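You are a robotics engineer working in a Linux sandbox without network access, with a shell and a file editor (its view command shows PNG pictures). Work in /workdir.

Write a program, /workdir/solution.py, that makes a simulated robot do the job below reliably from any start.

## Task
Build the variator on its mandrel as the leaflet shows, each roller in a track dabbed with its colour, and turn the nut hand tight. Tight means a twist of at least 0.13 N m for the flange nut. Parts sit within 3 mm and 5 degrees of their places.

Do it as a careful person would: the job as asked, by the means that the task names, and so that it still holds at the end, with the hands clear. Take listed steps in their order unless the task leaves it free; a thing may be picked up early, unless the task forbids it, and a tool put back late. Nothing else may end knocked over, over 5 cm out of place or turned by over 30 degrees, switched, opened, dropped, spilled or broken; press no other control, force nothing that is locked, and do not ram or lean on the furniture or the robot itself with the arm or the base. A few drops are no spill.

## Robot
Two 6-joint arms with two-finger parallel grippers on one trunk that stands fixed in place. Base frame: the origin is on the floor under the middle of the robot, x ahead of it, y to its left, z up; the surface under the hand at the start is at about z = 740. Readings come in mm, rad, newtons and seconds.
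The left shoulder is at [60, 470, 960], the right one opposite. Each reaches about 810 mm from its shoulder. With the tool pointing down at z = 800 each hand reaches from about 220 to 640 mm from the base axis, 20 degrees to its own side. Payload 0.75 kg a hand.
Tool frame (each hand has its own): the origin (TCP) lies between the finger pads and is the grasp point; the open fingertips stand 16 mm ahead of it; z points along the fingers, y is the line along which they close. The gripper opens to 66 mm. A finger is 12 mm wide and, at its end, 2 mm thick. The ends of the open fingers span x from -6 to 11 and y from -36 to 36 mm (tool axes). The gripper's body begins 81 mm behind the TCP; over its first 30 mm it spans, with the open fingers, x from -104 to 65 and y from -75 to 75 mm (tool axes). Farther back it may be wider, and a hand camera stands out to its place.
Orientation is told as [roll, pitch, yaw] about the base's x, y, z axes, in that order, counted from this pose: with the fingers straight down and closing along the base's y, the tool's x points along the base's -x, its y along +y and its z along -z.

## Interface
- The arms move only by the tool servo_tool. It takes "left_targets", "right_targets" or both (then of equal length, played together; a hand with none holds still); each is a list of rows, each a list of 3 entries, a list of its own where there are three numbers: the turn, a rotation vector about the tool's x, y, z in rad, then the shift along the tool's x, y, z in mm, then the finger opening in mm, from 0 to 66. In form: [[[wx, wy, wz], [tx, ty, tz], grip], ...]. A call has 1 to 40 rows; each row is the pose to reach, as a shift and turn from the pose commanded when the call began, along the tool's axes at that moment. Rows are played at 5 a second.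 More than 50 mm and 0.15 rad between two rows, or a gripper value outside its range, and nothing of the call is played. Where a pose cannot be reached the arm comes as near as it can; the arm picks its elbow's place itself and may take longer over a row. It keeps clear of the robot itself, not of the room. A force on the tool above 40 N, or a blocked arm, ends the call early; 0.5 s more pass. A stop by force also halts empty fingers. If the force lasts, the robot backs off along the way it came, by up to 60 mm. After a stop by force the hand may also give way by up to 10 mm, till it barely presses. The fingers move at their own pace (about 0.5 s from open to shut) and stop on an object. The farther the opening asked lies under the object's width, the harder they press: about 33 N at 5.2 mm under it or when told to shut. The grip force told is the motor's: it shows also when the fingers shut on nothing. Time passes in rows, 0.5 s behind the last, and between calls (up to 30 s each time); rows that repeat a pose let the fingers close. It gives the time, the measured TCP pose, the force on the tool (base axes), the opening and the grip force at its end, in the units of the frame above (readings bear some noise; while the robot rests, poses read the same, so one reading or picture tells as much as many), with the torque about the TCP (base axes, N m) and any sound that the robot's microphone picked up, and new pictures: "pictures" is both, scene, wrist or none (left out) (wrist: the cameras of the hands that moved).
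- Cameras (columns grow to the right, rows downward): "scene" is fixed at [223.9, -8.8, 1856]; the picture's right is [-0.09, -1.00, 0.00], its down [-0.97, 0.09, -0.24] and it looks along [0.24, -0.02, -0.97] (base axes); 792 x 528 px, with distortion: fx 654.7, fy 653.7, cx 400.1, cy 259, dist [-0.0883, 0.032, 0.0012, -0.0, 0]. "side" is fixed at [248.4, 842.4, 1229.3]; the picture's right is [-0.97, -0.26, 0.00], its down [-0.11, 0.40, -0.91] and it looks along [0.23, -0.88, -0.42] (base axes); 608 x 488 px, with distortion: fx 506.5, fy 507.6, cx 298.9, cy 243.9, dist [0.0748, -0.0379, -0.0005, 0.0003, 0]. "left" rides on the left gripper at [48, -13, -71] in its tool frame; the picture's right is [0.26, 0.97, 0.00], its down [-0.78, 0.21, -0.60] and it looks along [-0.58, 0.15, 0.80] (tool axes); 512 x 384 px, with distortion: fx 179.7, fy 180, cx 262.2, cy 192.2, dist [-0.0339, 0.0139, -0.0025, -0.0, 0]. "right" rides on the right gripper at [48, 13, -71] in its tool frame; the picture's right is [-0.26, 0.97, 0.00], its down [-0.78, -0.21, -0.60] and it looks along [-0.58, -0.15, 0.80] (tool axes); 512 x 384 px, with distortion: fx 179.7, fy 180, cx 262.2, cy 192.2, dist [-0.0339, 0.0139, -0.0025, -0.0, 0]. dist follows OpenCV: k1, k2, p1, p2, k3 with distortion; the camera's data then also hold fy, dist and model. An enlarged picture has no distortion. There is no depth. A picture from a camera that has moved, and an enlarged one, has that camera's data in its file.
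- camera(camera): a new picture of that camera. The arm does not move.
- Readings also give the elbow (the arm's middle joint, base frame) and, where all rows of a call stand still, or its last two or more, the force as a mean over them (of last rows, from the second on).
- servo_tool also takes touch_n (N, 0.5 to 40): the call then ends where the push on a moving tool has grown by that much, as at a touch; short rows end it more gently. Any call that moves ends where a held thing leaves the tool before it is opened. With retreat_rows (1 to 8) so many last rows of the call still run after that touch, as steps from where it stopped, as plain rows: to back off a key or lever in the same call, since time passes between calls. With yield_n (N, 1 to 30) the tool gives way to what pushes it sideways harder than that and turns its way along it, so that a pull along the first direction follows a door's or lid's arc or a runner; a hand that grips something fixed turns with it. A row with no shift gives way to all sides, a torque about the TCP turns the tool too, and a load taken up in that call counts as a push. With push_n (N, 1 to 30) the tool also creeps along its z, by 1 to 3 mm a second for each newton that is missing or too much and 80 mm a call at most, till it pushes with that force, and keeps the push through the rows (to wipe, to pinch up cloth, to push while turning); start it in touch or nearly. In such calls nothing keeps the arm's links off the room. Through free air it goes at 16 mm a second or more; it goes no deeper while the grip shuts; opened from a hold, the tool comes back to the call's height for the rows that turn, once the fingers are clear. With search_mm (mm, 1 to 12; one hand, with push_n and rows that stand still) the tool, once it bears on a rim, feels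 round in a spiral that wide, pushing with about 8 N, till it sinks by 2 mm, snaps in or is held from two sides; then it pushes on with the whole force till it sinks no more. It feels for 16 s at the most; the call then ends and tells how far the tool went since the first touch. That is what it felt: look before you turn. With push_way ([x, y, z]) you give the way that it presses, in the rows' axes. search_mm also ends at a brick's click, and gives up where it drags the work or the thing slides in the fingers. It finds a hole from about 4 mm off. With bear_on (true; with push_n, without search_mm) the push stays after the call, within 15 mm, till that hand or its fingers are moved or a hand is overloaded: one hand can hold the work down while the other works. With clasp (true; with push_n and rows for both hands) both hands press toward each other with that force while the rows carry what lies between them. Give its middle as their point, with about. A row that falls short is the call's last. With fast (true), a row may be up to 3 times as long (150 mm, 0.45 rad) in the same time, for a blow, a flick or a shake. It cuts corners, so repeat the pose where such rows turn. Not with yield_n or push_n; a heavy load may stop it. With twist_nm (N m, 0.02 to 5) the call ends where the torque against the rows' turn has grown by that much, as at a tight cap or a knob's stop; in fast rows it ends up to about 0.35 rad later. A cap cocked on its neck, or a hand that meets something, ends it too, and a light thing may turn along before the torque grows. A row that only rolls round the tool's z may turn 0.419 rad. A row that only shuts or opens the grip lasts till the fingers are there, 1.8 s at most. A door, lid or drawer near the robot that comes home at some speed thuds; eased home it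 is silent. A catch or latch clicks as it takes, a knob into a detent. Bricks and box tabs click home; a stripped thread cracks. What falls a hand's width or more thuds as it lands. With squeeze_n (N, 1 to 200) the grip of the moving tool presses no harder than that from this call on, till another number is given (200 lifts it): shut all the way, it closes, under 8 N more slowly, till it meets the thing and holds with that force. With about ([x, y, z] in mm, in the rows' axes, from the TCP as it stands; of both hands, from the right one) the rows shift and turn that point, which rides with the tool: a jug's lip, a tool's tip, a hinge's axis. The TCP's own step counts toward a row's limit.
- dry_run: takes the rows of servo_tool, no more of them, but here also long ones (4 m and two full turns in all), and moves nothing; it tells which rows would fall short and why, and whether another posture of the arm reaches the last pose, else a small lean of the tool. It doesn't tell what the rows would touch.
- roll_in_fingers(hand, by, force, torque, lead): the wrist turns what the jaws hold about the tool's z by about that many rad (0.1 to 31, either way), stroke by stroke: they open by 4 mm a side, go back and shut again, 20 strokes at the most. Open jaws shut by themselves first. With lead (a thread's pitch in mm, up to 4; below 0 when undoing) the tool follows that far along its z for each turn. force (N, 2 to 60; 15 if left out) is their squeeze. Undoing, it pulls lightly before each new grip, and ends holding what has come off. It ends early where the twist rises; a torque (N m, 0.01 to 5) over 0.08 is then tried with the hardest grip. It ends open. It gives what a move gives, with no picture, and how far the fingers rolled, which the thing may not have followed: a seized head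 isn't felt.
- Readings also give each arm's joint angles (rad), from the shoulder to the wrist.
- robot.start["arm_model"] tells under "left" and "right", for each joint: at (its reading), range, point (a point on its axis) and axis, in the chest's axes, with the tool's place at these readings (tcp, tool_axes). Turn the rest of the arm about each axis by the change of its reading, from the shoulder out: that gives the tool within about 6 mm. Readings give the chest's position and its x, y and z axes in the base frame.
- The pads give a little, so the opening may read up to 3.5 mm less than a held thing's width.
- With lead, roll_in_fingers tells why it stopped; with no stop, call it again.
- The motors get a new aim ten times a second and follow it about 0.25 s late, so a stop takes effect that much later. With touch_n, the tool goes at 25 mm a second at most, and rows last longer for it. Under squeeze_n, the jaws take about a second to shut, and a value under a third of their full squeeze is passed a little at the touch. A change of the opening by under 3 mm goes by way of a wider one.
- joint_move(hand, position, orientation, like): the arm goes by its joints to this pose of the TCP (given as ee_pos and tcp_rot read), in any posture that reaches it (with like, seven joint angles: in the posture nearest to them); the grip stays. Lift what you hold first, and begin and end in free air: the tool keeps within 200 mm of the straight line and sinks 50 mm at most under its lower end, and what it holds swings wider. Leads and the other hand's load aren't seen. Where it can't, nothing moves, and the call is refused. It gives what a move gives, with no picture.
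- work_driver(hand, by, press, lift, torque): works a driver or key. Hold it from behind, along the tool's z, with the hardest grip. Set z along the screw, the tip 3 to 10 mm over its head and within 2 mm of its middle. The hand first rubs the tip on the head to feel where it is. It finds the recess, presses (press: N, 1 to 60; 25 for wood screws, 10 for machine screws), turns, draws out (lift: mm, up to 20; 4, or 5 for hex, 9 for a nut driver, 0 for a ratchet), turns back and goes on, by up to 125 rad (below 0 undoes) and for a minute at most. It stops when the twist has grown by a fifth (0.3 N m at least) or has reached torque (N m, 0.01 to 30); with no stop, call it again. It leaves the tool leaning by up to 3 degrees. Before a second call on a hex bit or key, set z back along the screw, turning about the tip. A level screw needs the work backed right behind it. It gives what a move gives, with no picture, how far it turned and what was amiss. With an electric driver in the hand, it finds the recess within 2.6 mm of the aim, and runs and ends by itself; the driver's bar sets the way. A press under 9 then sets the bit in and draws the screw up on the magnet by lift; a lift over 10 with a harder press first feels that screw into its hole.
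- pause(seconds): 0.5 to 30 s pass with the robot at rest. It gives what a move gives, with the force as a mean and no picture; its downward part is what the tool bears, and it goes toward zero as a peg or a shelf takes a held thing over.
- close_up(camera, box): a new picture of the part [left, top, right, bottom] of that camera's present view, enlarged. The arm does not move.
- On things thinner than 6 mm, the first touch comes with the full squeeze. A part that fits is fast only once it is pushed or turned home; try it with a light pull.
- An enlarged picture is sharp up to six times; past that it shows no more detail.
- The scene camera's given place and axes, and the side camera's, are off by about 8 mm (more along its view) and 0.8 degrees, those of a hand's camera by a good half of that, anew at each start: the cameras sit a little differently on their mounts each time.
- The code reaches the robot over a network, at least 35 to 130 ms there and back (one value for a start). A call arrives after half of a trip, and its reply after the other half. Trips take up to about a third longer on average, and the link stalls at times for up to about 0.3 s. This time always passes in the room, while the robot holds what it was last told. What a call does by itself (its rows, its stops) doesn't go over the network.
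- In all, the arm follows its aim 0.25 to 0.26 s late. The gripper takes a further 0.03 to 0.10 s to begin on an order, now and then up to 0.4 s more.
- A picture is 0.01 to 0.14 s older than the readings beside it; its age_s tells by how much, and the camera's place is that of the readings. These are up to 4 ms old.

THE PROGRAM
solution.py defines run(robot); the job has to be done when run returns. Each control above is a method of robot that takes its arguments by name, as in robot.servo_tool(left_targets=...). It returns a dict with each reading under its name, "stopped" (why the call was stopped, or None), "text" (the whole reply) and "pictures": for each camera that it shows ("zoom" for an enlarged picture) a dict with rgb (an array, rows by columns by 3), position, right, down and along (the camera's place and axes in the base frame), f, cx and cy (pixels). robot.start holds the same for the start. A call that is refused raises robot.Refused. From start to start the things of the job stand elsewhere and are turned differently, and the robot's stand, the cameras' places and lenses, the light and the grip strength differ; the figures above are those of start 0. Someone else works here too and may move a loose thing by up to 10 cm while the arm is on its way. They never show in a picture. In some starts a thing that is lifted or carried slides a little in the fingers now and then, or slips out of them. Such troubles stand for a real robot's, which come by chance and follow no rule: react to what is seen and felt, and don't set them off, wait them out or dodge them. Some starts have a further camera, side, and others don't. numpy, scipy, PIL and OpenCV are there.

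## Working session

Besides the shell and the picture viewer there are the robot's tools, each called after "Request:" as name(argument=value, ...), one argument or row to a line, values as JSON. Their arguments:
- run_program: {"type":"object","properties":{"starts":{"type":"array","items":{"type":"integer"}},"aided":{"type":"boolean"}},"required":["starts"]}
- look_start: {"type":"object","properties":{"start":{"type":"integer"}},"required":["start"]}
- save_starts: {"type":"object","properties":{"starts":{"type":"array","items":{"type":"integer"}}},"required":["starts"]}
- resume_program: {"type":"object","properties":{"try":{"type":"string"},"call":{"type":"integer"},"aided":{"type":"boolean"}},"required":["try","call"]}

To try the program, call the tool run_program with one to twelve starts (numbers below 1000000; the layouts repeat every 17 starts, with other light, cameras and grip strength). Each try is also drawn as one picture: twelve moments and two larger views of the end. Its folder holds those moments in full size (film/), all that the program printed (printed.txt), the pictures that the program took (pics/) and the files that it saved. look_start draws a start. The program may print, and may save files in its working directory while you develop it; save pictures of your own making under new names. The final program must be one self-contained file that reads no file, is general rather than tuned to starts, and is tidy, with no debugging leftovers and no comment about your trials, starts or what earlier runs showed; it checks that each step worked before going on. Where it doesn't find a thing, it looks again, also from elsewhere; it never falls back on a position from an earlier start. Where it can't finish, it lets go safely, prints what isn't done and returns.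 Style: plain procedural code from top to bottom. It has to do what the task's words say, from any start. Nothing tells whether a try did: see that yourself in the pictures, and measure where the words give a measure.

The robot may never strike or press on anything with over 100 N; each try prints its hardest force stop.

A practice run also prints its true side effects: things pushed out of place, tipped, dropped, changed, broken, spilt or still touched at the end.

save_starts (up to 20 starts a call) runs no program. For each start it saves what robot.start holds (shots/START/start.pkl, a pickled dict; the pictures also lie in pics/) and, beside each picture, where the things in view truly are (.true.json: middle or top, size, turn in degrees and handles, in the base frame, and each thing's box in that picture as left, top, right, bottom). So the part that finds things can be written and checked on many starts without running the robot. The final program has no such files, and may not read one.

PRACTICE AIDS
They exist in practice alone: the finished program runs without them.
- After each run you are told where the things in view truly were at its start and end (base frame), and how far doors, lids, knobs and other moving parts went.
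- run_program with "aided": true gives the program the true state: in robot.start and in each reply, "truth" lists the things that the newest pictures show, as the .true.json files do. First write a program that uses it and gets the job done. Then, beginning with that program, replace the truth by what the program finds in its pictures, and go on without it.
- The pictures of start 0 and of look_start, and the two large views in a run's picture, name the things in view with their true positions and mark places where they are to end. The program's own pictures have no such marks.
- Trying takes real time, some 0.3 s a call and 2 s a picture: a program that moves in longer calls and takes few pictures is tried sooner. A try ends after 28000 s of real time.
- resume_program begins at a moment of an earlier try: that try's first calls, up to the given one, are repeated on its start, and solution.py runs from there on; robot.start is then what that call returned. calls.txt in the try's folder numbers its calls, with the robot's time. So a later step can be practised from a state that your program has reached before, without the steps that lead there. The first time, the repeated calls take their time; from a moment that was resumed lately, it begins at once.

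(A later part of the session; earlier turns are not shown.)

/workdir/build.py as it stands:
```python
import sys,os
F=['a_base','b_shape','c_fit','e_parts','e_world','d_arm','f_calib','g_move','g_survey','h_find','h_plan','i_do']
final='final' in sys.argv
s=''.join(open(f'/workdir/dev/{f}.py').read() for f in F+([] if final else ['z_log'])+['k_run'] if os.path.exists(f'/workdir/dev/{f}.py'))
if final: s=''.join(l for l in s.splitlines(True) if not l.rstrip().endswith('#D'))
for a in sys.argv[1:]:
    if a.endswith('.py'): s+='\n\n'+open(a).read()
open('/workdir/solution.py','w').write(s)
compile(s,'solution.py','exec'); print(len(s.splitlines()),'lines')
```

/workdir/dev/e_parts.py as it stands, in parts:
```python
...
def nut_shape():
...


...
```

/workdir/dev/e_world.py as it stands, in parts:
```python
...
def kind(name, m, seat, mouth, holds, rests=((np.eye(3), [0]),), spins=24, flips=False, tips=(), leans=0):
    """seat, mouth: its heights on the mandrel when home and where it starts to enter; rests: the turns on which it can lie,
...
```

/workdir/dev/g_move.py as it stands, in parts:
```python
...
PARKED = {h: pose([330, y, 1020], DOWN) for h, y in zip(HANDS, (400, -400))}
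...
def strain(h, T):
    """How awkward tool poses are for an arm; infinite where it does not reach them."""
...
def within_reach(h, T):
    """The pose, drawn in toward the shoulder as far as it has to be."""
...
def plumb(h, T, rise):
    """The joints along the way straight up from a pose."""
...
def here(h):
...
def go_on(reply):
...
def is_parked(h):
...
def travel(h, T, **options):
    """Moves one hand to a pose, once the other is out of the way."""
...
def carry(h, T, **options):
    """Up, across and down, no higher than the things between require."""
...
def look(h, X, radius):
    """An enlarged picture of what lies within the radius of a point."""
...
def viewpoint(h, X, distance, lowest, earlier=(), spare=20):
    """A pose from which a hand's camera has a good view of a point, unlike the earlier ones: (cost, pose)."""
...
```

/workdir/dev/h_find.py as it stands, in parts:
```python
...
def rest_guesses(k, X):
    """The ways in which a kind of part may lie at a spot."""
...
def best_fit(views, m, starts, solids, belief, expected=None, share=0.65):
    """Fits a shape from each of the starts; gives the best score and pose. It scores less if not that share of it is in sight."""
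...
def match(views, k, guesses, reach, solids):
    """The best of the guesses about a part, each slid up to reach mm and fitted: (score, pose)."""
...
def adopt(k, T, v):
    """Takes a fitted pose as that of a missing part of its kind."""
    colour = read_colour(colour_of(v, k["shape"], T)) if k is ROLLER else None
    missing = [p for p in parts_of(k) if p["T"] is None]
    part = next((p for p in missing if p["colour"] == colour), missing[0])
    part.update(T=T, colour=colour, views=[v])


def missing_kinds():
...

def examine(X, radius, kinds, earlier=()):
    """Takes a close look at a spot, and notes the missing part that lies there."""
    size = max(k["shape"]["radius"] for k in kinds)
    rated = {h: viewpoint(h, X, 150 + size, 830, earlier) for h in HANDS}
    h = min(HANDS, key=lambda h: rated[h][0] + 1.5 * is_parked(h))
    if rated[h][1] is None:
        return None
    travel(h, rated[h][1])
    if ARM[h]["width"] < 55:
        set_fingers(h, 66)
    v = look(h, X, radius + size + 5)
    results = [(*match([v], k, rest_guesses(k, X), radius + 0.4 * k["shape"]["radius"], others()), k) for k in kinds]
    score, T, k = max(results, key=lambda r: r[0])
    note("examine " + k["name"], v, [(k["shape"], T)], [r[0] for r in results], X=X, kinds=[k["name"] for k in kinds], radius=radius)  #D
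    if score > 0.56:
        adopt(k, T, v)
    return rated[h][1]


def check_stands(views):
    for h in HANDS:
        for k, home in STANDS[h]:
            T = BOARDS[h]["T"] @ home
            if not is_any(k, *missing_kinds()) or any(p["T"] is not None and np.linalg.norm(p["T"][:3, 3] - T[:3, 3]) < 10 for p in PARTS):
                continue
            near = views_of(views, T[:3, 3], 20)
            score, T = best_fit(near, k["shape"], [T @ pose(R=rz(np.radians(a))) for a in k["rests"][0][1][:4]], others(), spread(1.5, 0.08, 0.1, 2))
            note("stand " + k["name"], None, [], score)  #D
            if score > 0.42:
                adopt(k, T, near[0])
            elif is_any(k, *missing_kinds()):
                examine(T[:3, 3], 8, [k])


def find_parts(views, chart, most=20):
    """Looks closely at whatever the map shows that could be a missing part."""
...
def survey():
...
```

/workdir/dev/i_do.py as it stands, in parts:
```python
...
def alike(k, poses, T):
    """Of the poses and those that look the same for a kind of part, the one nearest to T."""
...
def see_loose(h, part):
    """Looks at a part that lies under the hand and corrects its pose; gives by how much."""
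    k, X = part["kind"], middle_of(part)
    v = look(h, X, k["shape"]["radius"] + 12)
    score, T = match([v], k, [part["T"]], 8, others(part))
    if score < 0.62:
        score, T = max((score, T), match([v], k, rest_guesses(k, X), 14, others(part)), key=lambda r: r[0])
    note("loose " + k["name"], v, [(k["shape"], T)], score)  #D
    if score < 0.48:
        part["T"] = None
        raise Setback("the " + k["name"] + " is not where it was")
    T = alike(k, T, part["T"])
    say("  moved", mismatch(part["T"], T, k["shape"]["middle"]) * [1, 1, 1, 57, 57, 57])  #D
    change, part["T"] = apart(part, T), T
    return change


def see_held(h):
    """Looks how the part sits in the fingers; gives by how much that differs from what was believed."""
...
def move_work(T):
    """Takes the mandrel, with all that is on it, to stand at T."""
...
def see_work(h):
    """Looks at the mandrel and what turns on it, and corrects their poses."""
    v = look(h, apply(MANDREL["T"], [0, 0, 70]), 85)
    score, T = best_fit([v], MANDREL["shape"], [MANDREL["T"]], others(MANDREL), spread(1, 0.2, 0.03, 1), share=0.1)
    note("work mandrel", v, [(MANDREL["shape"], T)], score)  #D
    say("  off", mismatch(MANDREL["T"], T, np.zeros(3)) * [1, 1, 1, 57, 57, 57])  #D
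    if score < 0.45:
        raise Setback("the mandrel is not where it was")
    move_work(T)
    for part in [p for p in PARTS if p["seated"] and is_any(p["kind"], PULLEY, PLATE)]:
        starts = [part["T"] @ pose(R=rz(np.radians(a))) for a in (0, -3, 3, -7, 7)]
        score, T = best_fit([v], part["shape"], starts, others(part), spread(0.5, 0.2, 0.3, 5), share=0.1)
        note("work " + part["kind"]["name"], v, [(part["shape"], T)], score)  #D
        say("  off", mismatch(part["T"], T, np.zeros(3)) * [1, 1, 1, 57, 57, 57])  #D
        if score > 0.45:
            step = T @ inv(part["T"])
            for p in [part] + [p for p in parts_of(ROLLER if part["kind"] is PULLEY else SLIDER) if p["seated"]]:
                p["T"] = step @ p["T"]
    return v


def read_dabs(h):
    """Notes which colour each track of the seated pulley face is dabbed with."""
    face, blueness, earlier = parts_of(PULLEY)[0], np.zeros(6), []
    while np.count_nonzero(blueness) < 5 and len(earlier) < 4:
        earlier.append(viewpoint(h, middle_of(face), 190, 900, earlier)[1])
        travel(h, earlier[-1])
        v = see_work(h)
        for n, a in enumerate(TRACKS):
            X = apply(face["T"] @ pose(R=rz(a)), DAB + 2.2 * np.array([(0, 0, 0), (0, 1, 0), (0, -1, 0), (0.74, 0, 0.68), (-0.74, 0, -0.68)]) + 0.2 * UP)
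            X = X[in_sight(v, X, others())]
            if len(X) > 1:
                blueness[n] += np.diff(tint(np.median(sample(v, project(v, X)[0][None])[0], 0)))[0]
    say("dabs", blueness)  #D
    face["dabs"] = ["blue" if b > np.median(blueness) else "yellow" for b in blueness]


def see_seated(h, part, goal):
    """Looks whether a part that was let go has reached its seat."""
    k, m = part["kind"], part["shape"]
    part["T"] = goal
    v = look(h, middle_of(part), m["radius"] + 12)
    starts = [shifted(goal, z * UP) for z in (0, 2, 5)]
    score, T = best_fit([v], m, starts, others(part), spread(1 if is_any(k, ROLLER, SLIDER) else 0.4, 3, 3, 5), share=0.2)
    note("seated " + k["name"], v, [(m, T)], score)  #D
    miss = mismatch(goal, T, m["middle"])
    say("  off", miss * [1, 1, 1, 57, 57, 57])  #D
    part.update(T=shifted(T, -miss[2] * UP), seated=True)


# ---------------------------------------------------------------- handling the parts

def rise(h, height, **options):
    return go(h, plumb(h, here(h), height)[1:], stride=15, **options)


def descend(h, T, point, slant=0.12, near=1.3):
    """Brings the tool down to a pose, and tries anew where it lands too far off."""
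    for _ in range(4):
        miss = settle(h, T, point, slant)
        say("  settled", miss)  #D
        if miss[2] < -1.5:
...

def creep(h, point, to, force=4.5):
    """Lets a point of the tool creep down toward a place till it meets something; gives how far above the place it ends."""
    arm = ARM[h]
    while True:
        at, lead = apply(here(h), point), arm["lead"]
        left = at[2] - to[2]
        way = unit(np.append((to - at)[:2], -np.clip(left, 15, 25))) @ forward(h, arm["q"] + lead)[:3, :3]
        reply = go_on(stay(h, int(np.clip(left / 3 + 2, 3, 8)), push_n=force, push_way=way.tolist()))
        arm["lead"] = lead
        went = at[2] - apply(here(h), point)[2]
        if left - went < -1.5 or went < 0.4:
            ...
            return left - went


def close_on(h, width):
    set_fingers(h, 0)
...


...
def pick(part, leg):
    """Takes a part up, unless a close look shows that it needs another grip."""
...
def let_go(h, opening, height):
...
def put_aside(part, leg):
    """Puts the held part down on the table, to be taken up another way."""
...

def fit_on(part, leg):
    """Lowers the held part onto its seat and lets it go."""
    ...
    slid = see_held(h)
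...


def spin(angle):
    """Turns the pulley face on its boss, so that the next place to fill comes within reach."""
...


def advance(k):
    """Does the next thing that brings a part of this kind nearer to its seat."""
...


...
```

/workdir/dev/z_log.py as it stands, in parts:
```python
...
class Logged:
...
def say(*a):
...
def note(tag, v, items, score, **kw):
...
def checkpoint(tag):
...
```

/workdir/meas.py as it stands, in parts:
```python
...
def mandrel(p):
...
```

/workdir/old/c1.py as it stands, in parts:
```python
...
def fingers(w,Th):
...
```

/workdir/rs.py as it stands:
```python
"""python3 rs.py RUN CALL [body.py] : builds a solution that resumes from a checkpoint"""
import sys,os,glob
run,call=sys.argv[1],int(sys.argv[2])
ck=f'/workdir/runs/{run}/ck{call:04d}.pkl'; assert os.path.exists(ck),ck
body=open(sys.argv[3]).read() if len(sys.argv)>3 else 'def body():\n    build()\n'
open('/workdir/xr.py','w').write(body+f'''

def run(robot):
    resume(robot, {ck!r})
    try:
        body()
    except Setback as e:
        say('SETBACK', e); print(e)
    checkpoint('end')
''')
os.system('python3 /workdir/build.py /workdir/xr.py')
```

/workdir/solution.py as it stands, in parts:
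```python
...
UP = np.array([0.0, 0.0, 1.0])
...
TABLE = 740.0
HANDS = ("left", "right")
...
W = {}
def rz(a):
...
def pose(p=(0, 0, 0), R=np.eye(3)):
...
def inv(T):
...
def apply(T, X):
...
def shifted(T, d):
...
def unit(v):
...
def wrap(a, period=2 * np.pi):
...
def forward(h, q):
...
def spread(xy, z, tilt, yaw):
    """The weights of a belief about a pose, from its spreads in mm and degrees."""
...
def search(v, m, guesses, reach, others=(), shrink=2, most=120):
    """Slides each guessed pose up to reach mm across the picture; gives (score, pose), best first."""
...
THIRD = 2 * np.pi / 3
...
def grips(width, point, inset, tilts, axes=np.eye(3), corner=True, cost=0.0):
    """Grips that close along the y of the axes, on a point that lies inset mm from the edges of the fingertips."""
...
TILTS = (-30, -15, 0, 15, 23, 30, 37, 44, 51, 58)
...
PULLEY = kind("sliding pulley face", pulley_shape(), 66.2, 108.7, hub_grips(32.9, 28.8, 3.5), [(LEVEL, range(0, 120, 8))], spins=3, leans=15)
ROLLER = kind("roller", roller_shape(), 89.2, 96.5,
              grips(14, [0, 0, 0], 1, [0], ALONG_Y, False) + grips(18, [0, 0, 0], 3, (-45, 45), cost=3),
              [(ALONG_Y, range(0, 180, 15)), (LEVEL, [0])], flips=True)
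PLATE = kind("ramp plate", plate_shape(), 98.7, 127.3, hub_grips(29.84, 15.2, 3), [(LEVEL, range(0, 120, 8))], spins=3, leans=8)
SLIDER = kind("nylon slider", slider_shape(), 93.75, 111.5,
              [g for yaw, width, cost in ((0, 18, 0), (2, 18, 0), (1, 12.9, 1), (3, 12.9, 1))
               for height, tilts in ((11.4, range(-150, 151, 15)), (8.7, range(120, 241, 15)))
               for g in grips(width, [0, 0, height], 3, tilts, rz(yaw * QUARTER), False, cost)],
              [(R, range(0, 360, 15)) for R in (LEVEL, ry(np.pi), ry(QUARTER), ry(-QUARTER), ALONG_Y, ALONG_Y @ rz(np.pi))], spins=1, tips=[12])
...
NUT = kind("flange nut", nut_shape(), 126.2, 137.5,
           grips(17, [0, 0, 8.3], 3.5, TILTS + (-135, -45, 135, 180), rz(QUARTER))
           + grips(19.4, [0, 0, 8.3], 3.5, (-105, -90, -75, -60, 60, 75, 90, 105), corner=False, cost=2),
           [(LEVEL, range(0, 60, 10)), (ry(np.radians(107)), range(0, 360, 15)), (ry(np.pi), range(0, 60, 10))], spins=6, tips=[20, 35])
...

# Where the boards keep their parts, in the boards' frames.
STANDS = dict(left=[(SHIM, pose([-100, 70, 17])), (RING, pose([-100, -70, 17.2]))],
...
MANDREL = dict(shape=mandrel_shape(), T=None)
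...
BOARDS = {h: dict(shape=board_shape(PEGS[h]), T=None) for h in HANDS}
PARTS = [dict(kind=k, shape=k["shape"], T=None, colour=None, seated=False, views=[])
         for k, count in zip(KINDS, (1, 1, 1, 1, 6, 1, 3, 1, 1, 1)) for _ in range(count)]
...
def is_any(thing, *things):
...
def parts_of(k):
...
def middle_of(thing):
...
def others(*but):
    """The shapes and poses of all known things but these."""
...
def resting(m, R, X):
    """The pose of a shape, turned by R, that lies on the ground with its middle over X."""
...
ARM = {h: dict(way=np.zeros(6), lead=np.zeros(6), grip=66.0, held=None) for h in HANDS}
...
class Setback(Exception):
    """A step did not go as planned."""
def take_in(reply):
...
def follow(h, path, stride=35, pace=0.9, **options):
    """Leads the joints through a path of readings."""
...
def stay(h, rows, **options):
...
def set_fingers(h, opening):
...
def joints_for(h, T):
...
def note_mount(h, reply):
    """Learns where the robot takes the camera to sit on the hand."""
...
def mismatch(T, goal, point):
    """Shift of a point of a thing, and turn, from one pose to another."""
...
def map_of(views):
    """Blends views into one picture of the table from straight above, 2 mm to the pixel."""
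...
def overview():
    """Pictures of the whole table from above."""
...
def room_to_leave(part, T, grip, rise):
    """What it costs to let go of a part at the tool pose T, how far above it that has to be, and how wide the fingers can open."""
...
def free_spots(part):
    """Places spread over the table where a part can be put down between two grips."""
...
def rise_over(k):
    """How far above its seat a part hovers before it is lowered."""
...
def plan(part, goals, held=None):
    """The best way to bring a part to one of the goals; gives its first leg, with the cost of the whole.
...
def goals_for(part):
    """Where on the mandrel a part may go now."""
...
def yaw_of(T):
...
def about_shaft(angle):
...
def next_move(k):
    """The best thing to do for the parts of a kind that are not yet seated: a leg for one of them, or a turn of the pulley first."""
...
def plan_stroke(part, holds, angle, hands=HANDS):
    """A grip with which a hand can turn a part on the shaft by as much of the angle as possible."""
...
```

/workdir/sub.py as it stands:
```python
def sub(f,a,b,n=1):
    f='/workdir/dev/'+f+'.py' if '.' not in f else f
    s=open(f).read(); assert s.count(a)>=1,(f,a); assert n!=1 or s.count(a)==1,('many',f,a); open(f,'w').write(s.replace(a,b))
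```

```bash
cd /workdir; grep -v CHECKP runs/025_start46/trace.txt | cut -c1-190
```

```text
  83   121 MOVE flange nut left 10.43 1 29
  85   124 loose flange nut v2 0.62
  85   124   moved [ 0.46 -0.09  0.01  0.01 -0.08 -3.21]
  86   127     0.6 [-2.02 -0.78  3.31 -0.18  7.5   7.01] [  6.16   9.25   0.     0.   -17.64   0.  ] [ 1.  1.  1.  0. -1. -0.]
  87   128     0.8 [ 1.15 -1.16  2.3  -3.74 -8.66  4.74] [ 2.61  8.83  0.    0.   -1.77  0.  ] [ 1.  1.  1.  0. -1. -0.]
  88   128     1 [ 0.48 -0.64  0.06 -1.98 -4.04  6.63] [1.57 0.   1.42 0.   0.   0.  ] [ 1.  1.  1.  0. -1. -0.]
  89   129     1 [ 0.07  0.61 -0.34 -0.38 -2.64  9.33] [ 0.    0.    0.    0.   -0.55  0.  ] [ 1.  1.  1.  0. -1. -0.]
  89   129   settled [-0.07 -0.61  0.34]
  90   131   closed 16.1 for 17
  92   132 held flange nut v3 0.7
  92   132   slid [ 0.35  0.24 -0.12 -0.14 -0.24  0.5 ] width 16.1
  92   132 PUT flange nut left True 10.23 0 25
  94   137 held flange nut v4 0.72
  94   137   slid [ 0.13 -0.06 -0.05  0.13  0.05 -0.41] width 16.1
  95   137 work mandrel v5 0.78
  95   137   off [ 0.23 -0.5   0.16 -0.   -0.01 -0.14]
  96   138     0.6 [ 1.22 -0.65  6.56 -0.4  -5.35  1.17] [  0.     3.58  16.61   0.   -16.69   0.  ] [ 1.  1.  1.  0. -1.  0.]
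  97   140     0.8 [ 0.88 -0.06  2.45  3.24 -3.04  1.87] [ 0.    0.    8.42  0.   -8.21  0.  ] [ 1.  1.  1.  0. -1.  0.]
  98   140     1 [ 0.55  0.39 -0.17  4.37 -1.3   1.29] [0. 0. 0. 0. 0. 0.] [ 1.  1.  1.  0. -1.  0.]
  98   140   settled [-0.55 -0.39  0.17]
  99   140 held flange nut v6 0.72
  99   140   slid [-0.54  0.17  0.95 -0.32 -0.19 -0.05] width 16.1
 101   144   crept to [1.02 0.47 9.86] force [ 1.8 -3.3  6.9]
 101   144   left 9.86 lift 0
 101   144 SETBACK the flange nut does not go down
```

```bash
cd /workdir; python3 - <<'E'
from sub import sub
sub('e_world','NUT = kind("flange nut", nut_shape(), 126.2, 137.5,','NUT = kind("flange nut", nut_shape(), 135.0, 137.5,')
E
python3 rs.py 018_start46 83 x4.py
```

```text
1950 lines
```

Request:
resume_program(
  try="018_start46",
  call=83,
)

```text
start 46: the program ran to its end; ended at 457 s after 116 calls; force stops 0; side effects: none; picture: runs/026_start46/film.png
truly, at the start (base frame, mm): variator mandrel middle [330.0, 91.0, 809.0], turned -6.0 degrees; copper shim middle [367.0, 386.0, 758.0], turned -92.0 degrees; pulley boss middle [520.0, 399.0, 772.0], turned -4.0 degrees; red restrictor ring middle [362.0, 246.0, 759.0], turned -92.0 degrees; sliding pulley face middle [525.0, 219.0, 771.0], turned -161.0 degrees; yellow roller middle [332.0, -151.0, 758.0], turned -179.0 degrees; blue roller middle [377.0, -150.0, 758.0], turned -179.0 degrees; yellow roller middle [333.0, -199.0, 758.0], turned -179.0 degrees; blue roller middle [378.0, -198.0, 758.0], turned -179.0 degrees; yellow roller middle [334.0, -247.0, 758.0], turned -179.0 degrees; blue roller middle [379.0, -246.0, 758.0], turned -179.0 degrees; ramp plate middle [341.0, -389.0, 749.0], turned 15.0 degrees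; nylon slider middle [286.0, -6.0, 747.0], turned -31.0 degrees; nylon slider middle [567.0, -233.0, 756.0], turned -114.0 degrees; nylon slider middle [603.0, -22.0, 747.0], turned 140.0 degrees; starter gear middle [484.0, -287.0, 758.0], turned -89.0 degrees
truly, at the end (base frame, mm): variator mandrel middle [330.0, 91.0, 809.0], turned -6.0 degrees; copper shim middle [367.0, 386.0, 758.0], turned -92.0 degrees; pulley boss middle [520.0, 399.0, 772.0], turned -4.0 degrees; red restrictor ring middle [362.0, 246.0, 759.0], turned -92.0 degrees; sliding pulley face middle [525.0, 219.0, 771.0], turned -161.0 degrees; yellow roller middle [332.0, -151.0, 758.0], turned -179.0 degrees; blue roller middle [377.0, -150.0, 758.0], turned -179.0 degrees; yellow roller middle [333.0, -199.0, 758.0], turned -179.0 degrees; blue roller middle [378.0, -198.0, 758.0], turned -179.0 degrees; yellow roller middle [334.0, -247.0, 758.0], turned -179.0 degrees; blue roller middle [379.0, -246.0, 758.0], turned -179.0 degrees; ramp plate middle [341.0, -389.0, 749.0], turned 15.0 degrees; nylon slider middle [286.0, -6.0, 747.0], turned -31.0 degrees; nylon slider middle [567.0, -233.0, 756.0], turned -114.0 degrees; nylon slider middle [603.0, -22.0, 747.0], turned 140.0 degrees; starter gear middle [484.0, -287.0, 758.0], turned -89.0 degrees
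```

```bash
cd /workdir; grep -v CHECKP runs/026_start46/trace.txt | grep -v '^.\{10\}     ' | cut -c1-190
```

```text
  83   121 MOVE flange nut left 10.43 1 29
  85   124 loose flange nut v2 0.62
  85   124   moved [ 0.46 -0.09  0.01  0.01 -0.08 -3.21]
  89   130   settled [ 0.03 -0.6   0.34]
  90   131   closed 16.1 for 17
  92   132 held flange nut v3 0.69
  92   132   slid [ 0.34  0.24 -0.1  -0.14 -0.25  0.34] width 16.1
  92   132 PUT flange nut left True 10.23 0 25
  94   137 held flange nut v4 0.74
  94   137   slid [-0.42  0.1   0.71 -0.18 -0.51 -0.48] width 16.1
  95   137 work mandrel v5 0.78
  95   137   off [ 0.25 -0.44  0.16 -0.   -0.01 -0.14]
  98   140   settled [-0.16  0.07 -0.24]
  99   140 held flange nut v6 0.74
  99   140   slid [-0.05  0.    0.06  0.03  0.08  0.13] width 16.1
 101   143   crept to [0.49 0.42 1.07] force [-1.6  0.7  5.5]
 101   143   left 1.07 lift 0
 104   146 seated flange nut v7 0.75
 104   146   off [ 0.25  0.28  1.85 -0.1   0.19  0.89]
 105   146 nut v8 0.74
 105   146   nut at [  0.18   0.3  136.85] tilt [0.17 0.09] yaw -4.85 believed -4.88
 105   146 stroke left -180. [ 0.  0. -1.]
 107   149 work mandrel v9 0.75
 107   149   off [-0.1   0.65 -0.09  0.   -0.    0.28]
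 108   149 nut v10 0.75
 108   149   nut at [  0.18   0.37 137.21] tilt [-0.35 -0.43] yaw -3.79 believed -4.57
 112   154   settled [ 0.35 -0.04 -0.08]
 113   155 closed 16.2 [-2.   1.9  2.6] [-0.01 -0.16 -0.05] [ -0.22   0.13 145.29]
 115   167 turned -179.71 None [ 7.3 -8.6 -0.9] [-0.05  0.09  0.14] 16.2 [  0.08   0.15 144.49] 
 119   179 nut v11 0.78
 119   179   nut at [  0.34  -0.11 136.1 ] tilt [-0.09 -0.17] yaw 176.53 believed 176.5
 120   180 closed 15.7 [  7.9 -10.5   0.4] [ 0.25  0.02 -0.1 ] [ -0.93  -0.58 144.27]
 122   194 turned -179.87 None [ 7.1 -8.9  0.3] [-0.19  0.09  0.16] 15.7 [  0.57   0.47 143.58] 
 126   206 nut v12 0.78
 126   206   nut at [  0.34   0.17 135.39] tilt [0.31 0.14] yaw -3.56 believed -3.34
 127   207 closed 16.1 [ 6.2 -8.6  0.2] [ 0.12  0.05 -0.1 ] [  0.14  -0.12 143.64]
 129   222 turned 179.78 None [ 5.3 -7.   0.4] [-0.15  0.07  0.16] 16.1 [ -0.23  -0.03 143.36] 
 133   233 nut v13 0.79
 133   233   nut at [  0.16   0.17 134.75] tilt [ 0.02 -0.02] yaw 176.09 believed 176.22
 134   235 closed 16.1 [  8.2 -10.9  -0.3] [ 0.28  0.04 -0.12] [  0.25   0.25 142.96]
 136   248 turned 179.8 None [ 5.6 -7.1  0.8] [-0.17  0.03  0.12] 16.1 [ -0.25   0.   142.12] 
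 140   260 nut v14 0.77
 140   260   nut at [  0.3    0.01 134.1 ] tilt [0.05 0.05] yaw -3.95 believed -4.11
 141   261 closed 16. [ 3.4 -5.7  0.3] [-0.04 -0.03 -0.13] [  0.98   0.81 142.5 ]
 143   273 turned -179.71 None [ 7.1 -8.9 -1. ] [0.2  0.22 0.14] 16. [ -1.25  -0.62 141.49] 
 147   284 nut v15 0.76
 147   284   nut at [  0.3    0.22 133.28] tilt [ 0.05 -0.07] yaw 176.49 believed 176.34
 148   286 closed 16. [ 1.7 -3.9 -0.1] [-0.08 -0.06 -0.07] [  0.71   0.5  141.41]
 150   300 turned -179.43 None [ 6.8 -8.7 -0.7] [-0.01  0.13  0.13] 16. [ -0.86  -0.53 140.55] 
 154   311 nut v16 0.76
 154   311   nut at [  0.15   0.04 132.37] tilt [0.19 0.01] yaw -3.26 believed -2.94
 155   313 closed 15.8 [ 6.6 -9.3 -1.2] [ 0.14  0.04 -0.17] [  1.37   0.82 141.26]
 157   325 turned -179.45 None [ 4.1 -4.7  0. ] [-0.19  0.08  0.13] 15.8 [ -1.4   -0.51 140.33] 
 161   337 nut v17 0.75
 161   337   nut at [  0.15   0.34 132.04] tilt [ 0.07 -0.02] yaw 176.82 believed 177.3
 162   338 closed 16.1 [ 5.5 -7.8 -0.4] [ 0.1  0.  -0.1] [  0.4    0.15 139.4 ]
 164   350 turned -179.13 None [ 8.5 -9.6 -0.3] [0.06 0.13 0.14] 16.1 [ -0.6   -0.26 139.01] 
 168   362 nut v18 0.74
 168   362   nut at [  0.11   0.   130.97] tilt [ 0.29 -0.07] yaw -2. believed -2.31
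 169   364 closed 16.1 [ 7.1 -8.1 -0.2] [ 0.19  0.   -0.13] [  0.33   0.27 140.06]
 171   375 turned -179.24 None [ 5.6 -7.2  1.4] [0.1  0.13 0.13] 16. [ -0.46  -0.18 139.42] 
 175   387 nut v19 0.74
 175   387   nut at [  0.13   0.19 130.23] tilt [ 0.15 -0.07] yaw 177.11 believed 178.76
 176   388 closed 16. [ 7.4 -8.9 -0.3] [ 0.19  0.11 -0.11] [  0.57   0.65 138.16]
 178   400 turned -179.29 None [  6.9 -10.2  -0.3] [0.16 0.15 0.07] 16. [ -0.57  -0.43 137.32] 
 182   412 nut v20 0.74
 182   412   nut at [ -0.     0.02 129.72] tilt [0.13 0.01] yaw -3.21 believed -2.18
 183   414 closed 15.9 [ 1.2 -3.7 -1.6] [ 0.07 -0.05 -0.06] [  0.69   0.42 138.28]
 184   425 turned -149.47 stopped in row 40 (left hand): the torque grew by the amount asked; the commanded pose is now the measured one [-3.1  3.4  0.1] [-0.05  0.14  0.01] 16.2 [ -0.92  -1
 187   435 nut v21 0.76
 187   435   nut at [  0.15   0.27 128.95] tilt [0.08 0.1 ] yaw -149.59 believed -152.68
 188   437 closed 18.2 [ 4.  -5.   0.6] [ 0.23  0.17 -0.27] [  1.13   0.63 143.07]
 189   442 turned -68.34 stopped in row 19 (left hand): the held thing left the tool; the commanded pose is now the measured one [ 2.9 -2.6 -0.3] [-0.08  0.04 -0.06] 0.3 [ 10.32 -10.81 143.0
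 192   448 nut v22 0.75
 192   448   nut at [  0.32  -0.2  129.08] tilt [-0.01  0.11] yaw 150.53 believed 142.08
 193   449 closed 18.2 [ 3.5 -5.5  0.3] [ 0.08  0.01 -0.11] [ -0.44  -0.24 143.94]
 194   452 turned -28.82 stopped in row 9 (left hand): the torque grew by the amount asked; the commanded pose is now the measured one [ 2.3 -1.8  2.7] [-0.03  0.01  0.04] 15.9 [ -2.38  -0.1
 197   455 nut v23 0.75
 197   455   nut at [ -0.01   0.25 128.9 ] tilt [0.13 0.12] yaw 150.42 believed 121.7
 199   456 work mandrel v24 0.75
 199   456   off [ 0.03  0.05 -0.09  0.   -0.   -0.  ]
```

```bash
cd /workdir; grep -i -E "sound|stopp|crack|click" runs/026_start46/texts.txt | sort | uniq -c; tail -30 runs/026_start46/texts.txt | cut -c1-200; python3 nt.py 026_start46 nut 4 400 8,11,20,21
```

```text
      1 stopped in row 19 (left hand): the held thing left the tool; the commanded pose is now the measured one
      1 stopped in row 40 (left hand): the torque grew by the amount asked; the commanded pose is now the measured one
      1 stopped in row 9 (left hand): the torque grew by the amount asked; the commanded pose is now the measured one
right_grasp_force: 0.0
right_joint angles: [0.258, -0.298, 0.0, 2.009, -0.038, 1.428, 0.269]
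right_elbow: [29.0, -480.7, 1263.9]
left joints allow a turn about the tool's z of: [3.142, -2.793]
chest position: [-0.2, 0.1, 960.0]
chest axes: [[1.0, 0.0, 0.0], [0.0, 1.0, 0.0], [0.0, 0.0, 1.0]]
stopped in row 19 (left hand): the held thing left the tool; the commanded pose is now the measured one

time_s: 451.8
left_ee_pos: [333.7, 99.9, 895.2]
left_tcp_rot: [-0.016, 0.106, 0.033]
left_ft_force: [2.3, -1.8, 2.7]
left_wrist_torque: [-0.03, 0.01, 0.04]
left_width: 15.9
left_grasp_force: 33.2
left_joint angles: [0.892, 0.473, 0.0, 1.459, 0.099, 1.262, 0.894]
left_elbow: [179.3, 317.5, 1199.8]
right_ee_pos: [319.5, -408.9, 1022.4]
right_tcp_rot: [-0.035, -0.014, -0.003]
right_ft_force: [-0.8, 0.4, 0.0]
right_wrist_torque: [0.0, 0.01, -0.01]
right_width: 65.8
right_grasp_force: 0.0
right_joint angles: [0.258, -0.298, 0.0, 2.009, -0.038, 1.428, 0.269]
right_elbow: [29.0, -480.7, 1263.9]
left joints allow a turn about the tool's z of: [3.84, -2.094]
chest position: [-0.3, 0.1, 960.0]
chest axes: [[1.0, 0.0, 0.0001], [0.0, 1.0, -0.0001], [-0.0001, 0.0001, 1.0]]
stopped in row 9 (left hand): the torque grew by the amount asked; the commanded pose is now the measured one

4
```

View /workdir/pics/m.png

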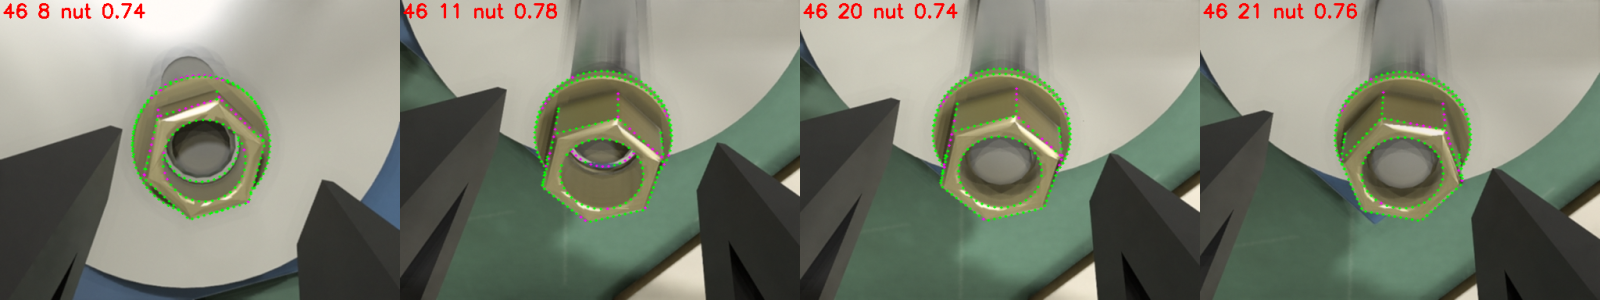

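```bash
cd /workdir
python3 - <<'E'
from sub import sub
import re
sub('e_world','NUT = kind("flange nut", nut_shape(), 135.0, 137.5,','NUT = kind("flange nut", nut_shape(), 136.9, 140,')
sub('e_world','''# Where the boards keep''','''SPANNER_GRIPS = [g for a in np.radians(np.arange(0, 360, 10)) for g in grips(17, [0, 0, 8.3], 3.5, TILTS, rz(a))]

# Where the boards keep''')
sub('e_world','seated=False, views=[])','seated=False, last=None)')
s=open('dev/i_do.py').read()
a=s.index('def see_seated'); b=s.index('# ---------------------------------------------------------------- handling the parts')
s=s[:a]+'''def see_seated(h, part, goal):
    """Looks whether a part that was let go has reached its seat, if need be from other sides."""
    k, m = part["kind"], part["shape"]
    X, earlier = apply(goal, m["middle"]), []
    play = 1 if is_any(k, ROLLER, SLIDER) else 0.4
    while True:
        v = look(h, X, m["radius"] + 12)
        score, T = best_fit([v], m, [goal @ pose(R=rz(a)) for a in (0, -0.06, 0.06)], others(part), spread(play, 0.5, 0.7, 5), share=0.25)
        above = best_fit([v], m, [shifted(goal, z * UP) for z in (0, 3, 6, 10)], others(part), spread(play, 3, 5, 5), share=0.25)
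        note("seated " + k["name"], v, [(m, T)], [score, above[0]])  #D
        say("  off", mismatch(goal, T, m["middle"]) * [1, 1, 1, 57, 57, 57], mismatch(goal, above[1], m["middle"]) * [1, 1, 1, 57, 57, 57])  #D
        if above[0] > score + 0.08:
            score, T = above
        miss = mismatch(goal, T, m["middle"])
        if score > 0.45 and np.hypot(*miss[:2]) < 2.8 and abs(miss[2]) < 3.5 and np.linalg.norm(np.cross(T[:3, 2], goal[:3, 2])) < 0.1:
            return part.update(T=shifted(T, -miss[2] * UP), seated=True)
        if len(earlier) == 2:
            part.update(T=T if score > 0.55 else None, last=X)
            raise Setback("the " + k["name"] + " is not in its seat")
        earlier.append(here(h))
        h = go_to_see(X, 120 + m["radius"], earlier)


'''+s[b:]
a=s.index('def creep('); b=s.index('def close_on')
s=s[:a]+'''def creep(h, point, to, via=None):
    """Lets a point of the tool creep down toward a place till it meets something; gives how far above the place it ends."""
    arm = ARM[h]
    while True:
        at, lead = apply(here(h), point), arm["lead"]
        left = at[2] - to[2]
        way = via - at if via is not None and at[2] > via[2] + 6 else np.append((to - at)[:2], -np.clip(left, 15, 25))
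        way = unit(way) @ forward(h, arm["q"] + lead)[:3, :3]
        reply = go_on(stay(h, int(np.clip(left / 3 + 2, 3, 8 if via is None else 5)), push_n=4.5, push_way=way.tolist()))
        arm["lead"] = lead
        went = at[2] - apply(here(h), point)[2]
        say("  crept to", apply(here(h), point) - to, "force", reply[h + "_ft_force"])  #D
        if left - went < -1.5 or went < 0.4:
            return left - went


'''+s[b:]
a=s.index('def fit_on('); b=s.index('def spin(')
s=s[:a]+'''def lower_onto(h, part, goal, offset):
    """Lowers the held part toward its goal, aimed off by an offset outward and sideways; gives how far above the goal it stops."""
    k, m = part["kind"], part["shape"]
    foot = apply(inv(goal), np.append(apply(goal, m["middle"])[:2], apply(goal, m["hull"])[:, 2].min()))
    outward = unit((apply(goal, foot) - MANDREL["T"][:3, 3]) * [1, 1, 0] + [1e-3, 0, 0])
    offset = offset[0] * outward + offset[1] * np.cross(UP, outward)
    over, notch = shifted(goal, offset + (k["mouth"] - k["seat"] + 1.5) * UP), None
    if k is SLIDER:
        plate = parts_of(PLATE)[0]["T"]
        over = shifted(over, -0.8 * outward)
        goal = alike(k, [plate @ pose(R=rz(n * THIRD)) @ pose([44.5, 0, k["seat"] - PLATE["seat"]]) for n in range(3)], goal)
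        notch = apply(goal, foot) + offset + 7.5 * UP
    descend(h, over @ inv(part["in_hand"]), apply(part["in_hand"], foot), 0.28, 0.45 if is_any(k, ROLLER, SLIDER) else 0.8)
    return creep(h, apply(part["in_hand"], foot), apply(goal, foot), notch)


def fit_on(part, leg):
    """Lowers the held part onto its seat and lets it go; where it catches, tries a little to the side."""
    h, k = leg["hand"], part["kind"]
    for offset in ((0, 0), (0, 0), (0, 0.7), (0, -0.7), (-1, 0), (1, 0), (0, 1.4), (0, -1.4)):
        travel(h, within_reach(h, shifted(leg["to"] @ inv(part["in_hand"]), rise_over(k) * UP)))
        slid = see_held(h)
        see_work(h)
        goal = alike(k, goals_for(part), leg["to"])
        if slid > 3.5 or np.linalg.norm((goal - leg["to"])[:3, 3]) > 5:
            return
        left = lower_onto(h, part, goal, offset)
        say("  left", left, "lift", leg["lift"])  #D
        if left < min(leg["lift"] + 6, 0.8 * (k["mouth"] - k["seat"])):
            let_go(h, leg["release"], max(40, 150 + TABLE - apply(here(h), part["grip"]["pad"])[2]))
            return see_seated(h, part, goal)
    raise Setback("the " + k["name"] + " does not go down")


'''+s[b:]
a=s.index('def advance(')
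s=s[:a].rstrip()+'\n'
s=s.replace('''        part["T"] = None
        raise Setback("the " + k["name"] + " is not where it was")''','''        part.update(T=None, last=X)
        raise Setback("the " + k["name"] + " is not where it was")''')
s=s.replace('''    if score < 0.45:
        raise Setback("the mandrel is not where it was")''','''    if score < 0.45:
        W["work in doubt"] = True
        raise Setback("the mandrel is not where it was")''')
s=s.replace('''def read_dabs(h):''','''def read_dabs():''').replace('''        earlier.append(viewpoint(h, middle_of(face), 190, 900, earlier)[1])
        travel(h, earlier[-1])
        v = see_work(h)
''','''        v = see_work(go_to_see(middle_of(face), 190, earlier, 900))
''').replace('''        earlier.append(here(h))
        h = go_to_see(X, 120 + m["radius"], earlier)''','''        h = go_to_see(X, 120 + m["radius"], earlier)''').replace('X, earlier = apply(goal, m["middle"]), []','X, earlier = apply(goal, m["middle"]), [here(h)]').replace('if len(earlier) == 2:','if len(earlier) == 3:')
open('dev/i_do.py','w').write(s)

open('dev/g_move.py','a').write('''

def go_to_see(X, distance, earlier, lowest=830):
    """Brings the hand that can do it best to a new viewpoint, which joins the earlier ones; gives that hand."""
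    rated = {h: viewpoint(h, X, distance, lowest, earlier, 60 if ARM[h]["held"] else 20) for h in HANDS}
    h = min(HANDS, key=lambda h: rated[h][0] + 1.5 * is_parked(h) + 3 * bool(ARM[h]["held"]))
    if rated[h][1] is None:
        raise Setback("no hand can get a view of the place")
    earlier.append(rated[h][1])
    travel(h, earlier[-1])
    if ARM[h]["width"] < 55 and not ARM[h]["held"]:
        set_fingers(h, 66)
    return h
''')
s=open('dev/h_find.py').read()
a=s.index('def examine('); b=s.index('def check_stands')
s=s[:a]+'''def examine(X, radius, kinds):
    """Takes a close look at a spot, and notes the missing part that lies there; a doubtful match has to hold from a second side."""
    size, earlier = max(k["shape"]["radius"] for k in kinds), []
    if all(viewpoint(h, X, 150 + size, 830)[1] is None for h in HANDS):
        return
    v = look(go_to_see(X, 150 + size, earlier), X, radius + size + 5)
    results = [(*match([v], k, rest_guesses(k, X), radius + 0.4 * k["shape"]["radius"], others()), k) for k in kinds]
    score, T, k = max(results, key=lambda r: r[0])
    note("examine " + k["name"], v, [(k["shape"], T)], [r[0] for r in results], X=X, kinds=[k["name"] for k in kinds], radius=radius)  #D
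    if 0.5 < score < 0.7:
        X = apply(T, k["shape"]["middle"])
        second = look(go_to_see(X, 130 + size, earlier), X, k["shape"]["radius"] + 15)
        score, T = match([second, v], k, [T] + rest_guesses(k, X), 8, others())
        note("examine2 " + k["name"], second, [(k["shape"], T)], score)  #D
    if score > 0.55:
        adopt(k, T, v)


'''+s[b:]
s=s.replace('part.update(T=T, colour=colour, views=[v])','part.update(T=T, colour=colour)')
open('dev/h_find.py','w').write(s)
sub('build.py',"'i_do']","'i_do','j_job']")
E
cat > dev/j_job.py <<'E'


# ---------------------------------------------------------------- turning the nut

PITCH, FLAT = 1.5, np.pi / 3
NUT_HOME = 129.0


def see_nut(h):
    """Looks how the nut stands on the thread; gives its height on the mandrel."""
    nut = parts_of(NUT)[0]
    v = look(h, middle_of(nut), 24)
    starts = [shifted(nut["T"], z * UP) @ pose(R=rz(a)) for z in (0, 2.5) for a in np.radians([0, -15, 15, 30])]
    score, T = best_fit([v], nut["shape"], starts, others(nut, MANDREL), spread(0.5, 2, 3, 15), share=0.2)
    note("nut", v, [(nut["shape"], T)], score)  #D
    T = alike(NUT, T, nut["T"])
    say("  nut at", (inv(MANDREL["T"]) @ T)[:3, 3], "tilt", np.degrees(T[:2, 2]), "yaw", np.degrees(yaw_of(T)), "believed", np.degrees(yaw_of(nut["T"])))  #D
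    if score < 0.4:
        raise Setback("the nut is not to be seen on the thread")
    nut["T"] = pose(np.append(MANDREL["T"][:2, 3], T[2, 3]), rz(yaw_of(T)))
    return T[2, 3] - MANDREL["T"][2, 3]


def swing(h, T, first, last, **options):
    """Swings the tool about the shaft from one angle to another, counted from the pose T."""
    angles = np.linspace(first, last, int(abs(last - first) / 0.12) + 2)[1:]
    return follow(h, list(joints_for(h, about_shaft(angles) @ T)), pace=1, **options)


def tighten():
    """Runs the nut down stroke by stroke, till it has twice withstood the twist at the foot of the thread."""
    nut = parts_of(NUT)[0]
    stroke = plan_stroke(nut, SPANNER_GRIPS, -3.3)
    h, grip, end = stroke["hand"], stroke["grip"], stroke["angle"]
    say("TIGHTEN", h, np.degrees(end), (nut["T"] @ grip["G"])[:3, 2])  #D
    ARM[h]["grip"] = 35
    top = nut["T"] @ grip["G"]
    travel(h, within_reach(h, shifted(top, 35 * UP)))
    see_work(h)
    see_nut(h)
    angle, withstood = None, 0
    for _ in range(70):
        top = shifted(top, apply(nut["T"] @ grip["G"], grip["pad"]) - apply(top, grip["pad"]))
        start = -((np.arctan2(top[1, 1], top[0, 1]) - yaw_of(nut["T"]) - 0.1) % FLAT + 0.1) % -FLAT
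        if angle is None:
            descend(h, about_shaft(start) @ top, grip["pad"])
        else:
            go_on(swing(h, top, angle, start))
        close_on(h, 18)
        before, yaw = here(h), yaw_of(nut["T"])
        reply = swing(h, shifted(top, -0.3 * UP), start, min(end, start - 0.3), twist_nm=0.3)
        turned = wrap(yaw_of(here(h) @ inv(before)) + np.pi * 0.8) - np.pi * 0.8
        say("  turned", np.degrees([start, turned]), reply["stopped"], reply[h + "_ft_force"], reply[h + "_wrist_torque"], ARM[h]["width"])  #D
        angle = start + turned
        nut["T"] = about_shaft(turned) @ shifted(nut["T"], PITCH * turned / (2 * np.pi) * UP)
        set_fingers(h, 35)
        height = see_nut(h)
        if reply["stopped"] and "torque" not in reply["stopped"]:
            raise Setback(reply["stopped"])
        firm = bool(reply["stopped"]) and height < NUT_HOME + 1.2
        withstood = (withstood * (abs(yaw_of(nut["T"] @ pose(R=rz(-yaw)))) < 0.2) + 1) * firm
        if withstood == 2:
            W["tight"] = True
            return rise(h, 60)
    raise Setback("the nut does not come tight")


# ---------------------------------------------------------------- setbacks

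def get_clear():
    """Notes a part that has left the fingers, and draws the hands up."""
    for h in HANDS:
        arm, part = ARM[h], ARM[h]["held"]
        if part and arm["width"] < part["grip"]["width"] - 5:
            part.update(T=None, last=apply(here(h) @ part["in_hand"], part["shape"]["middle"]))
            arm["held"] = None
        arm["grip"] = 0.0 if arm["held"] else min(max(arm["grip"], arm["width"] + 4 * (arm["grip"] == 0)), 66)
        if not is_parked(h):
            stay(h, 3)
            follow(h, plumb(h, here(h), np.clip(910 - here(h)[2, 3], 20, 90))[1:], stride=15)


def find_work():
    """Finds the mandrel anew, near its last place."""
    m, earlier = MANDREL["shape"], []
    for _ in range(4):
        X = MANDREL["T"][:3, 3] + 45 * UP
        v = look(go_to_see(X, 270, earlier, 935), X, 190)
        loaded = [(p["shape"], inv(MANDREL["T"]) @ p["T"]) for p in PARTS if p["seated"]]
        found = search(v, m, [MANDREL["T"] @ pose(R=rz(a)) for a in np.radians(np.arange(-45, 46, 3))], 120, shrink=3)
        score, T = max((best_fit([v], m, [T], [(s, T @ on) for s, on in loaded], spread(5, 0.2, 0.03, 5), share=0.1)
                        for T in [MANDREL["T"]] + [T for _, T in found[:4]]), key=lambda r: r[0])
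        note("find work", v, [(m, T)], score)  #D
        if score > 0.5:
            W["work in doubt"] = False
            return move_work(T)
    raise Setback("the mandrel was not found again")


def find_again(k):
    """Looks for the missing parts of a kind: where they were last, then over the whole table."""
    for part in parts_of(k):
        if part["T"] is None and part["last"] is not None:
            X, part["last"] = np.append(part["last"][:2], TABLE + 9), None
            examine(X, 45, [k])
    if is_any(k, *missing_kinds()):
        views = overview()
        find_parts(views, map_of(views))
    if is_any(k, *missing_kinds()):
        raise Setback("the " + k["name"] + " was not found")


def put_down(h):
    """Lowers what a hand holds onto a free spot of the table, just as it hangs in the fingers."""
    part = ARM[h]["held"]
    poses = [resting(part["shape"], rz(a) @ (here(h) @ part["in_hand"])[:3, :3], X) for X in free_spots(part) for a in np.arange(12) * np.pi / 6]
    for T in sorted(poses, key=lambda T: strain(h, T @ inv(part["in_hand"]))):
        cost, how = room_to_leave(part, T @ inv(part["in_hand"]), part["grip"], 40)
        if cost + strain(h, T @ inv(part["in_hand"])) < np.inf:
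            return put_aside(part, dict(how, hand=h, to=T))
    raise Setback("no place to put the " + part["kind"]["name"] + " down")


# ---------------------------------------------------------------- the job

def advance(k):
    """Does the next thing that brings a part of this kind nearer to its seat."""
    if k is ROLLER and "dabs" not in parts_of(PULLEY)[0]:
        return read_dabs()
    for h in HANDS:
        part = ARM[h]["held"]
        if part:
            leg = plan(part, goals_for(part), (h, part["grip"]))
            say("PUT", k["name"], h, leg.get("home"), leg["cost"], leg.get("lift"), leg.get("release"))  #D
            if leg["cost"] == np.inf:
                return put_down(h)
            return fit_on(part, leg) if leg["home"] else put_aside(part, leg)
    if is_any(k, *missing_kinds()):
        return find_again(k)
    move = next_move(k)
    say("MOVE", k["name"], move.get("hand"), move["cost"], len(move.get("legs", [])), move.get("opening"))  #D
    if move["cost"] == np.inf:
        raise Setback("no way to take the " + k["name"])
    return spin(move["turn"]) if "turn" in move else pick(move["part"], move)


def build():
    """Seats the parts in the leaflet's order and tightens the nut; after a setback it gets clear and tries anew."""
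    setbacks = 0
    for _ in range(150):
        k = next((p["kind"] for p in PARTS if not p["seated"]), None)
        checkpoint(k["name"] if k else "tighten")  #D
        try:
            if W.get("work in doubt"):
                find_work()
            elif k:
                advance(k)
            else:
                return tighten()
        except Setback as setback:
            say("SETBACK", setback)  #D
            setbacks += 1
            if setbacks > 4:  #D
                raise  #D
            if setbacks > 20:
                raise
            get_clear()
    raise Setback("too many steps")


def withdraw():
    """Puts down what is held and takes the hands away."""
    for _ in range(4):
        try:
            for h in HANDS:
                if ARM[h]["held"]:
                    put_down(h)
            for h in HANDS:
                if not is_parked(h) and not ARM[h]["held"]:
                    carry(h, PARKED[h])
        except Setback:
            get_clear()
E
cat > dev/k_run.py <<'E'


def run(robot):
    robot = Logged(robot)  #D
    W["robot"] = robot
    take_in(robot.start)
    for h in HANDS:
        picture = robot.start["pictures"][h]
        W["lens", h] = dict(f=picture["f"], c=np.array([picture["cx"], picture["cy"]]), size=np.array([512, 384]))
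        note_mount(h, robot.start)
    try:
        survey()
        checkpoint("survey")  #D
        build()
    except (Setback, robot.Refused) as trouble:
        print("Stopped:", trouble)
        get_clear()
    withdraw()
    undone = [p["kind"]["name"] for p in PARTS if not p["seated"]] + ["tightening the nut"] * (not W.get("tight"))
    print("Not done: " + ", ".join(undone) if undone else "The variator is built and the nut is tight.")
E
grep -n "views\b" dev/z_log.py | head; python3 build.py && python3 -m pyflakes solution.py 2>&1 | head
```

```text
37:                things=[{k: v for k, v in t.items() if k not in ('shape', 'kind', 'views')} for t in THINGS])
2084 lines
python3.13: No module named pyflakes
```

```bash
cd /workdir; python3 - <<'E'
from sub import sub
sub('j_job','''        start = -((np.arctan2(top[1, 1], top[0, 1]) - yaw_of(nut["T"]) - 0.1) % FLAT + 0.1) % -FLAT
''','''        start = -((np.arctan2(top[1, 1], top[0, 1]) - yaw_of(nut["T"])) % FLAT)
''')
sub('j_job','''        firm = bool(reply["stopped"]) and height < NUT_HOME + 1.2
        withstood = (withstood * (abs(yaw_of(nut["T"] @ pose(R=rz(-yaw)))) < 0.2) + 1) * firm
        if withstood == 2:
            W["tight"] = True
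            return rise(h, 60)
''','''        withstood = (withstood * (abs(wrap(yaw_of(nut["T"]) - yaw)) < 0.2) + 1) * bool(reply["stopped"])
        if withstood >= 2 and height < NUT_HOME + 1.2:
            W["tight"] = True
            return rise(h, 60)
        if withstood == 4:
            break
''')
sub('g_move','''        say("   ", share, miss[0] * [1, 1, 1, 1e3, 1e3, 1e3], change * 1e3, way)  #D
''','')
E
python3 build.py
```

```text
2084 lines
```

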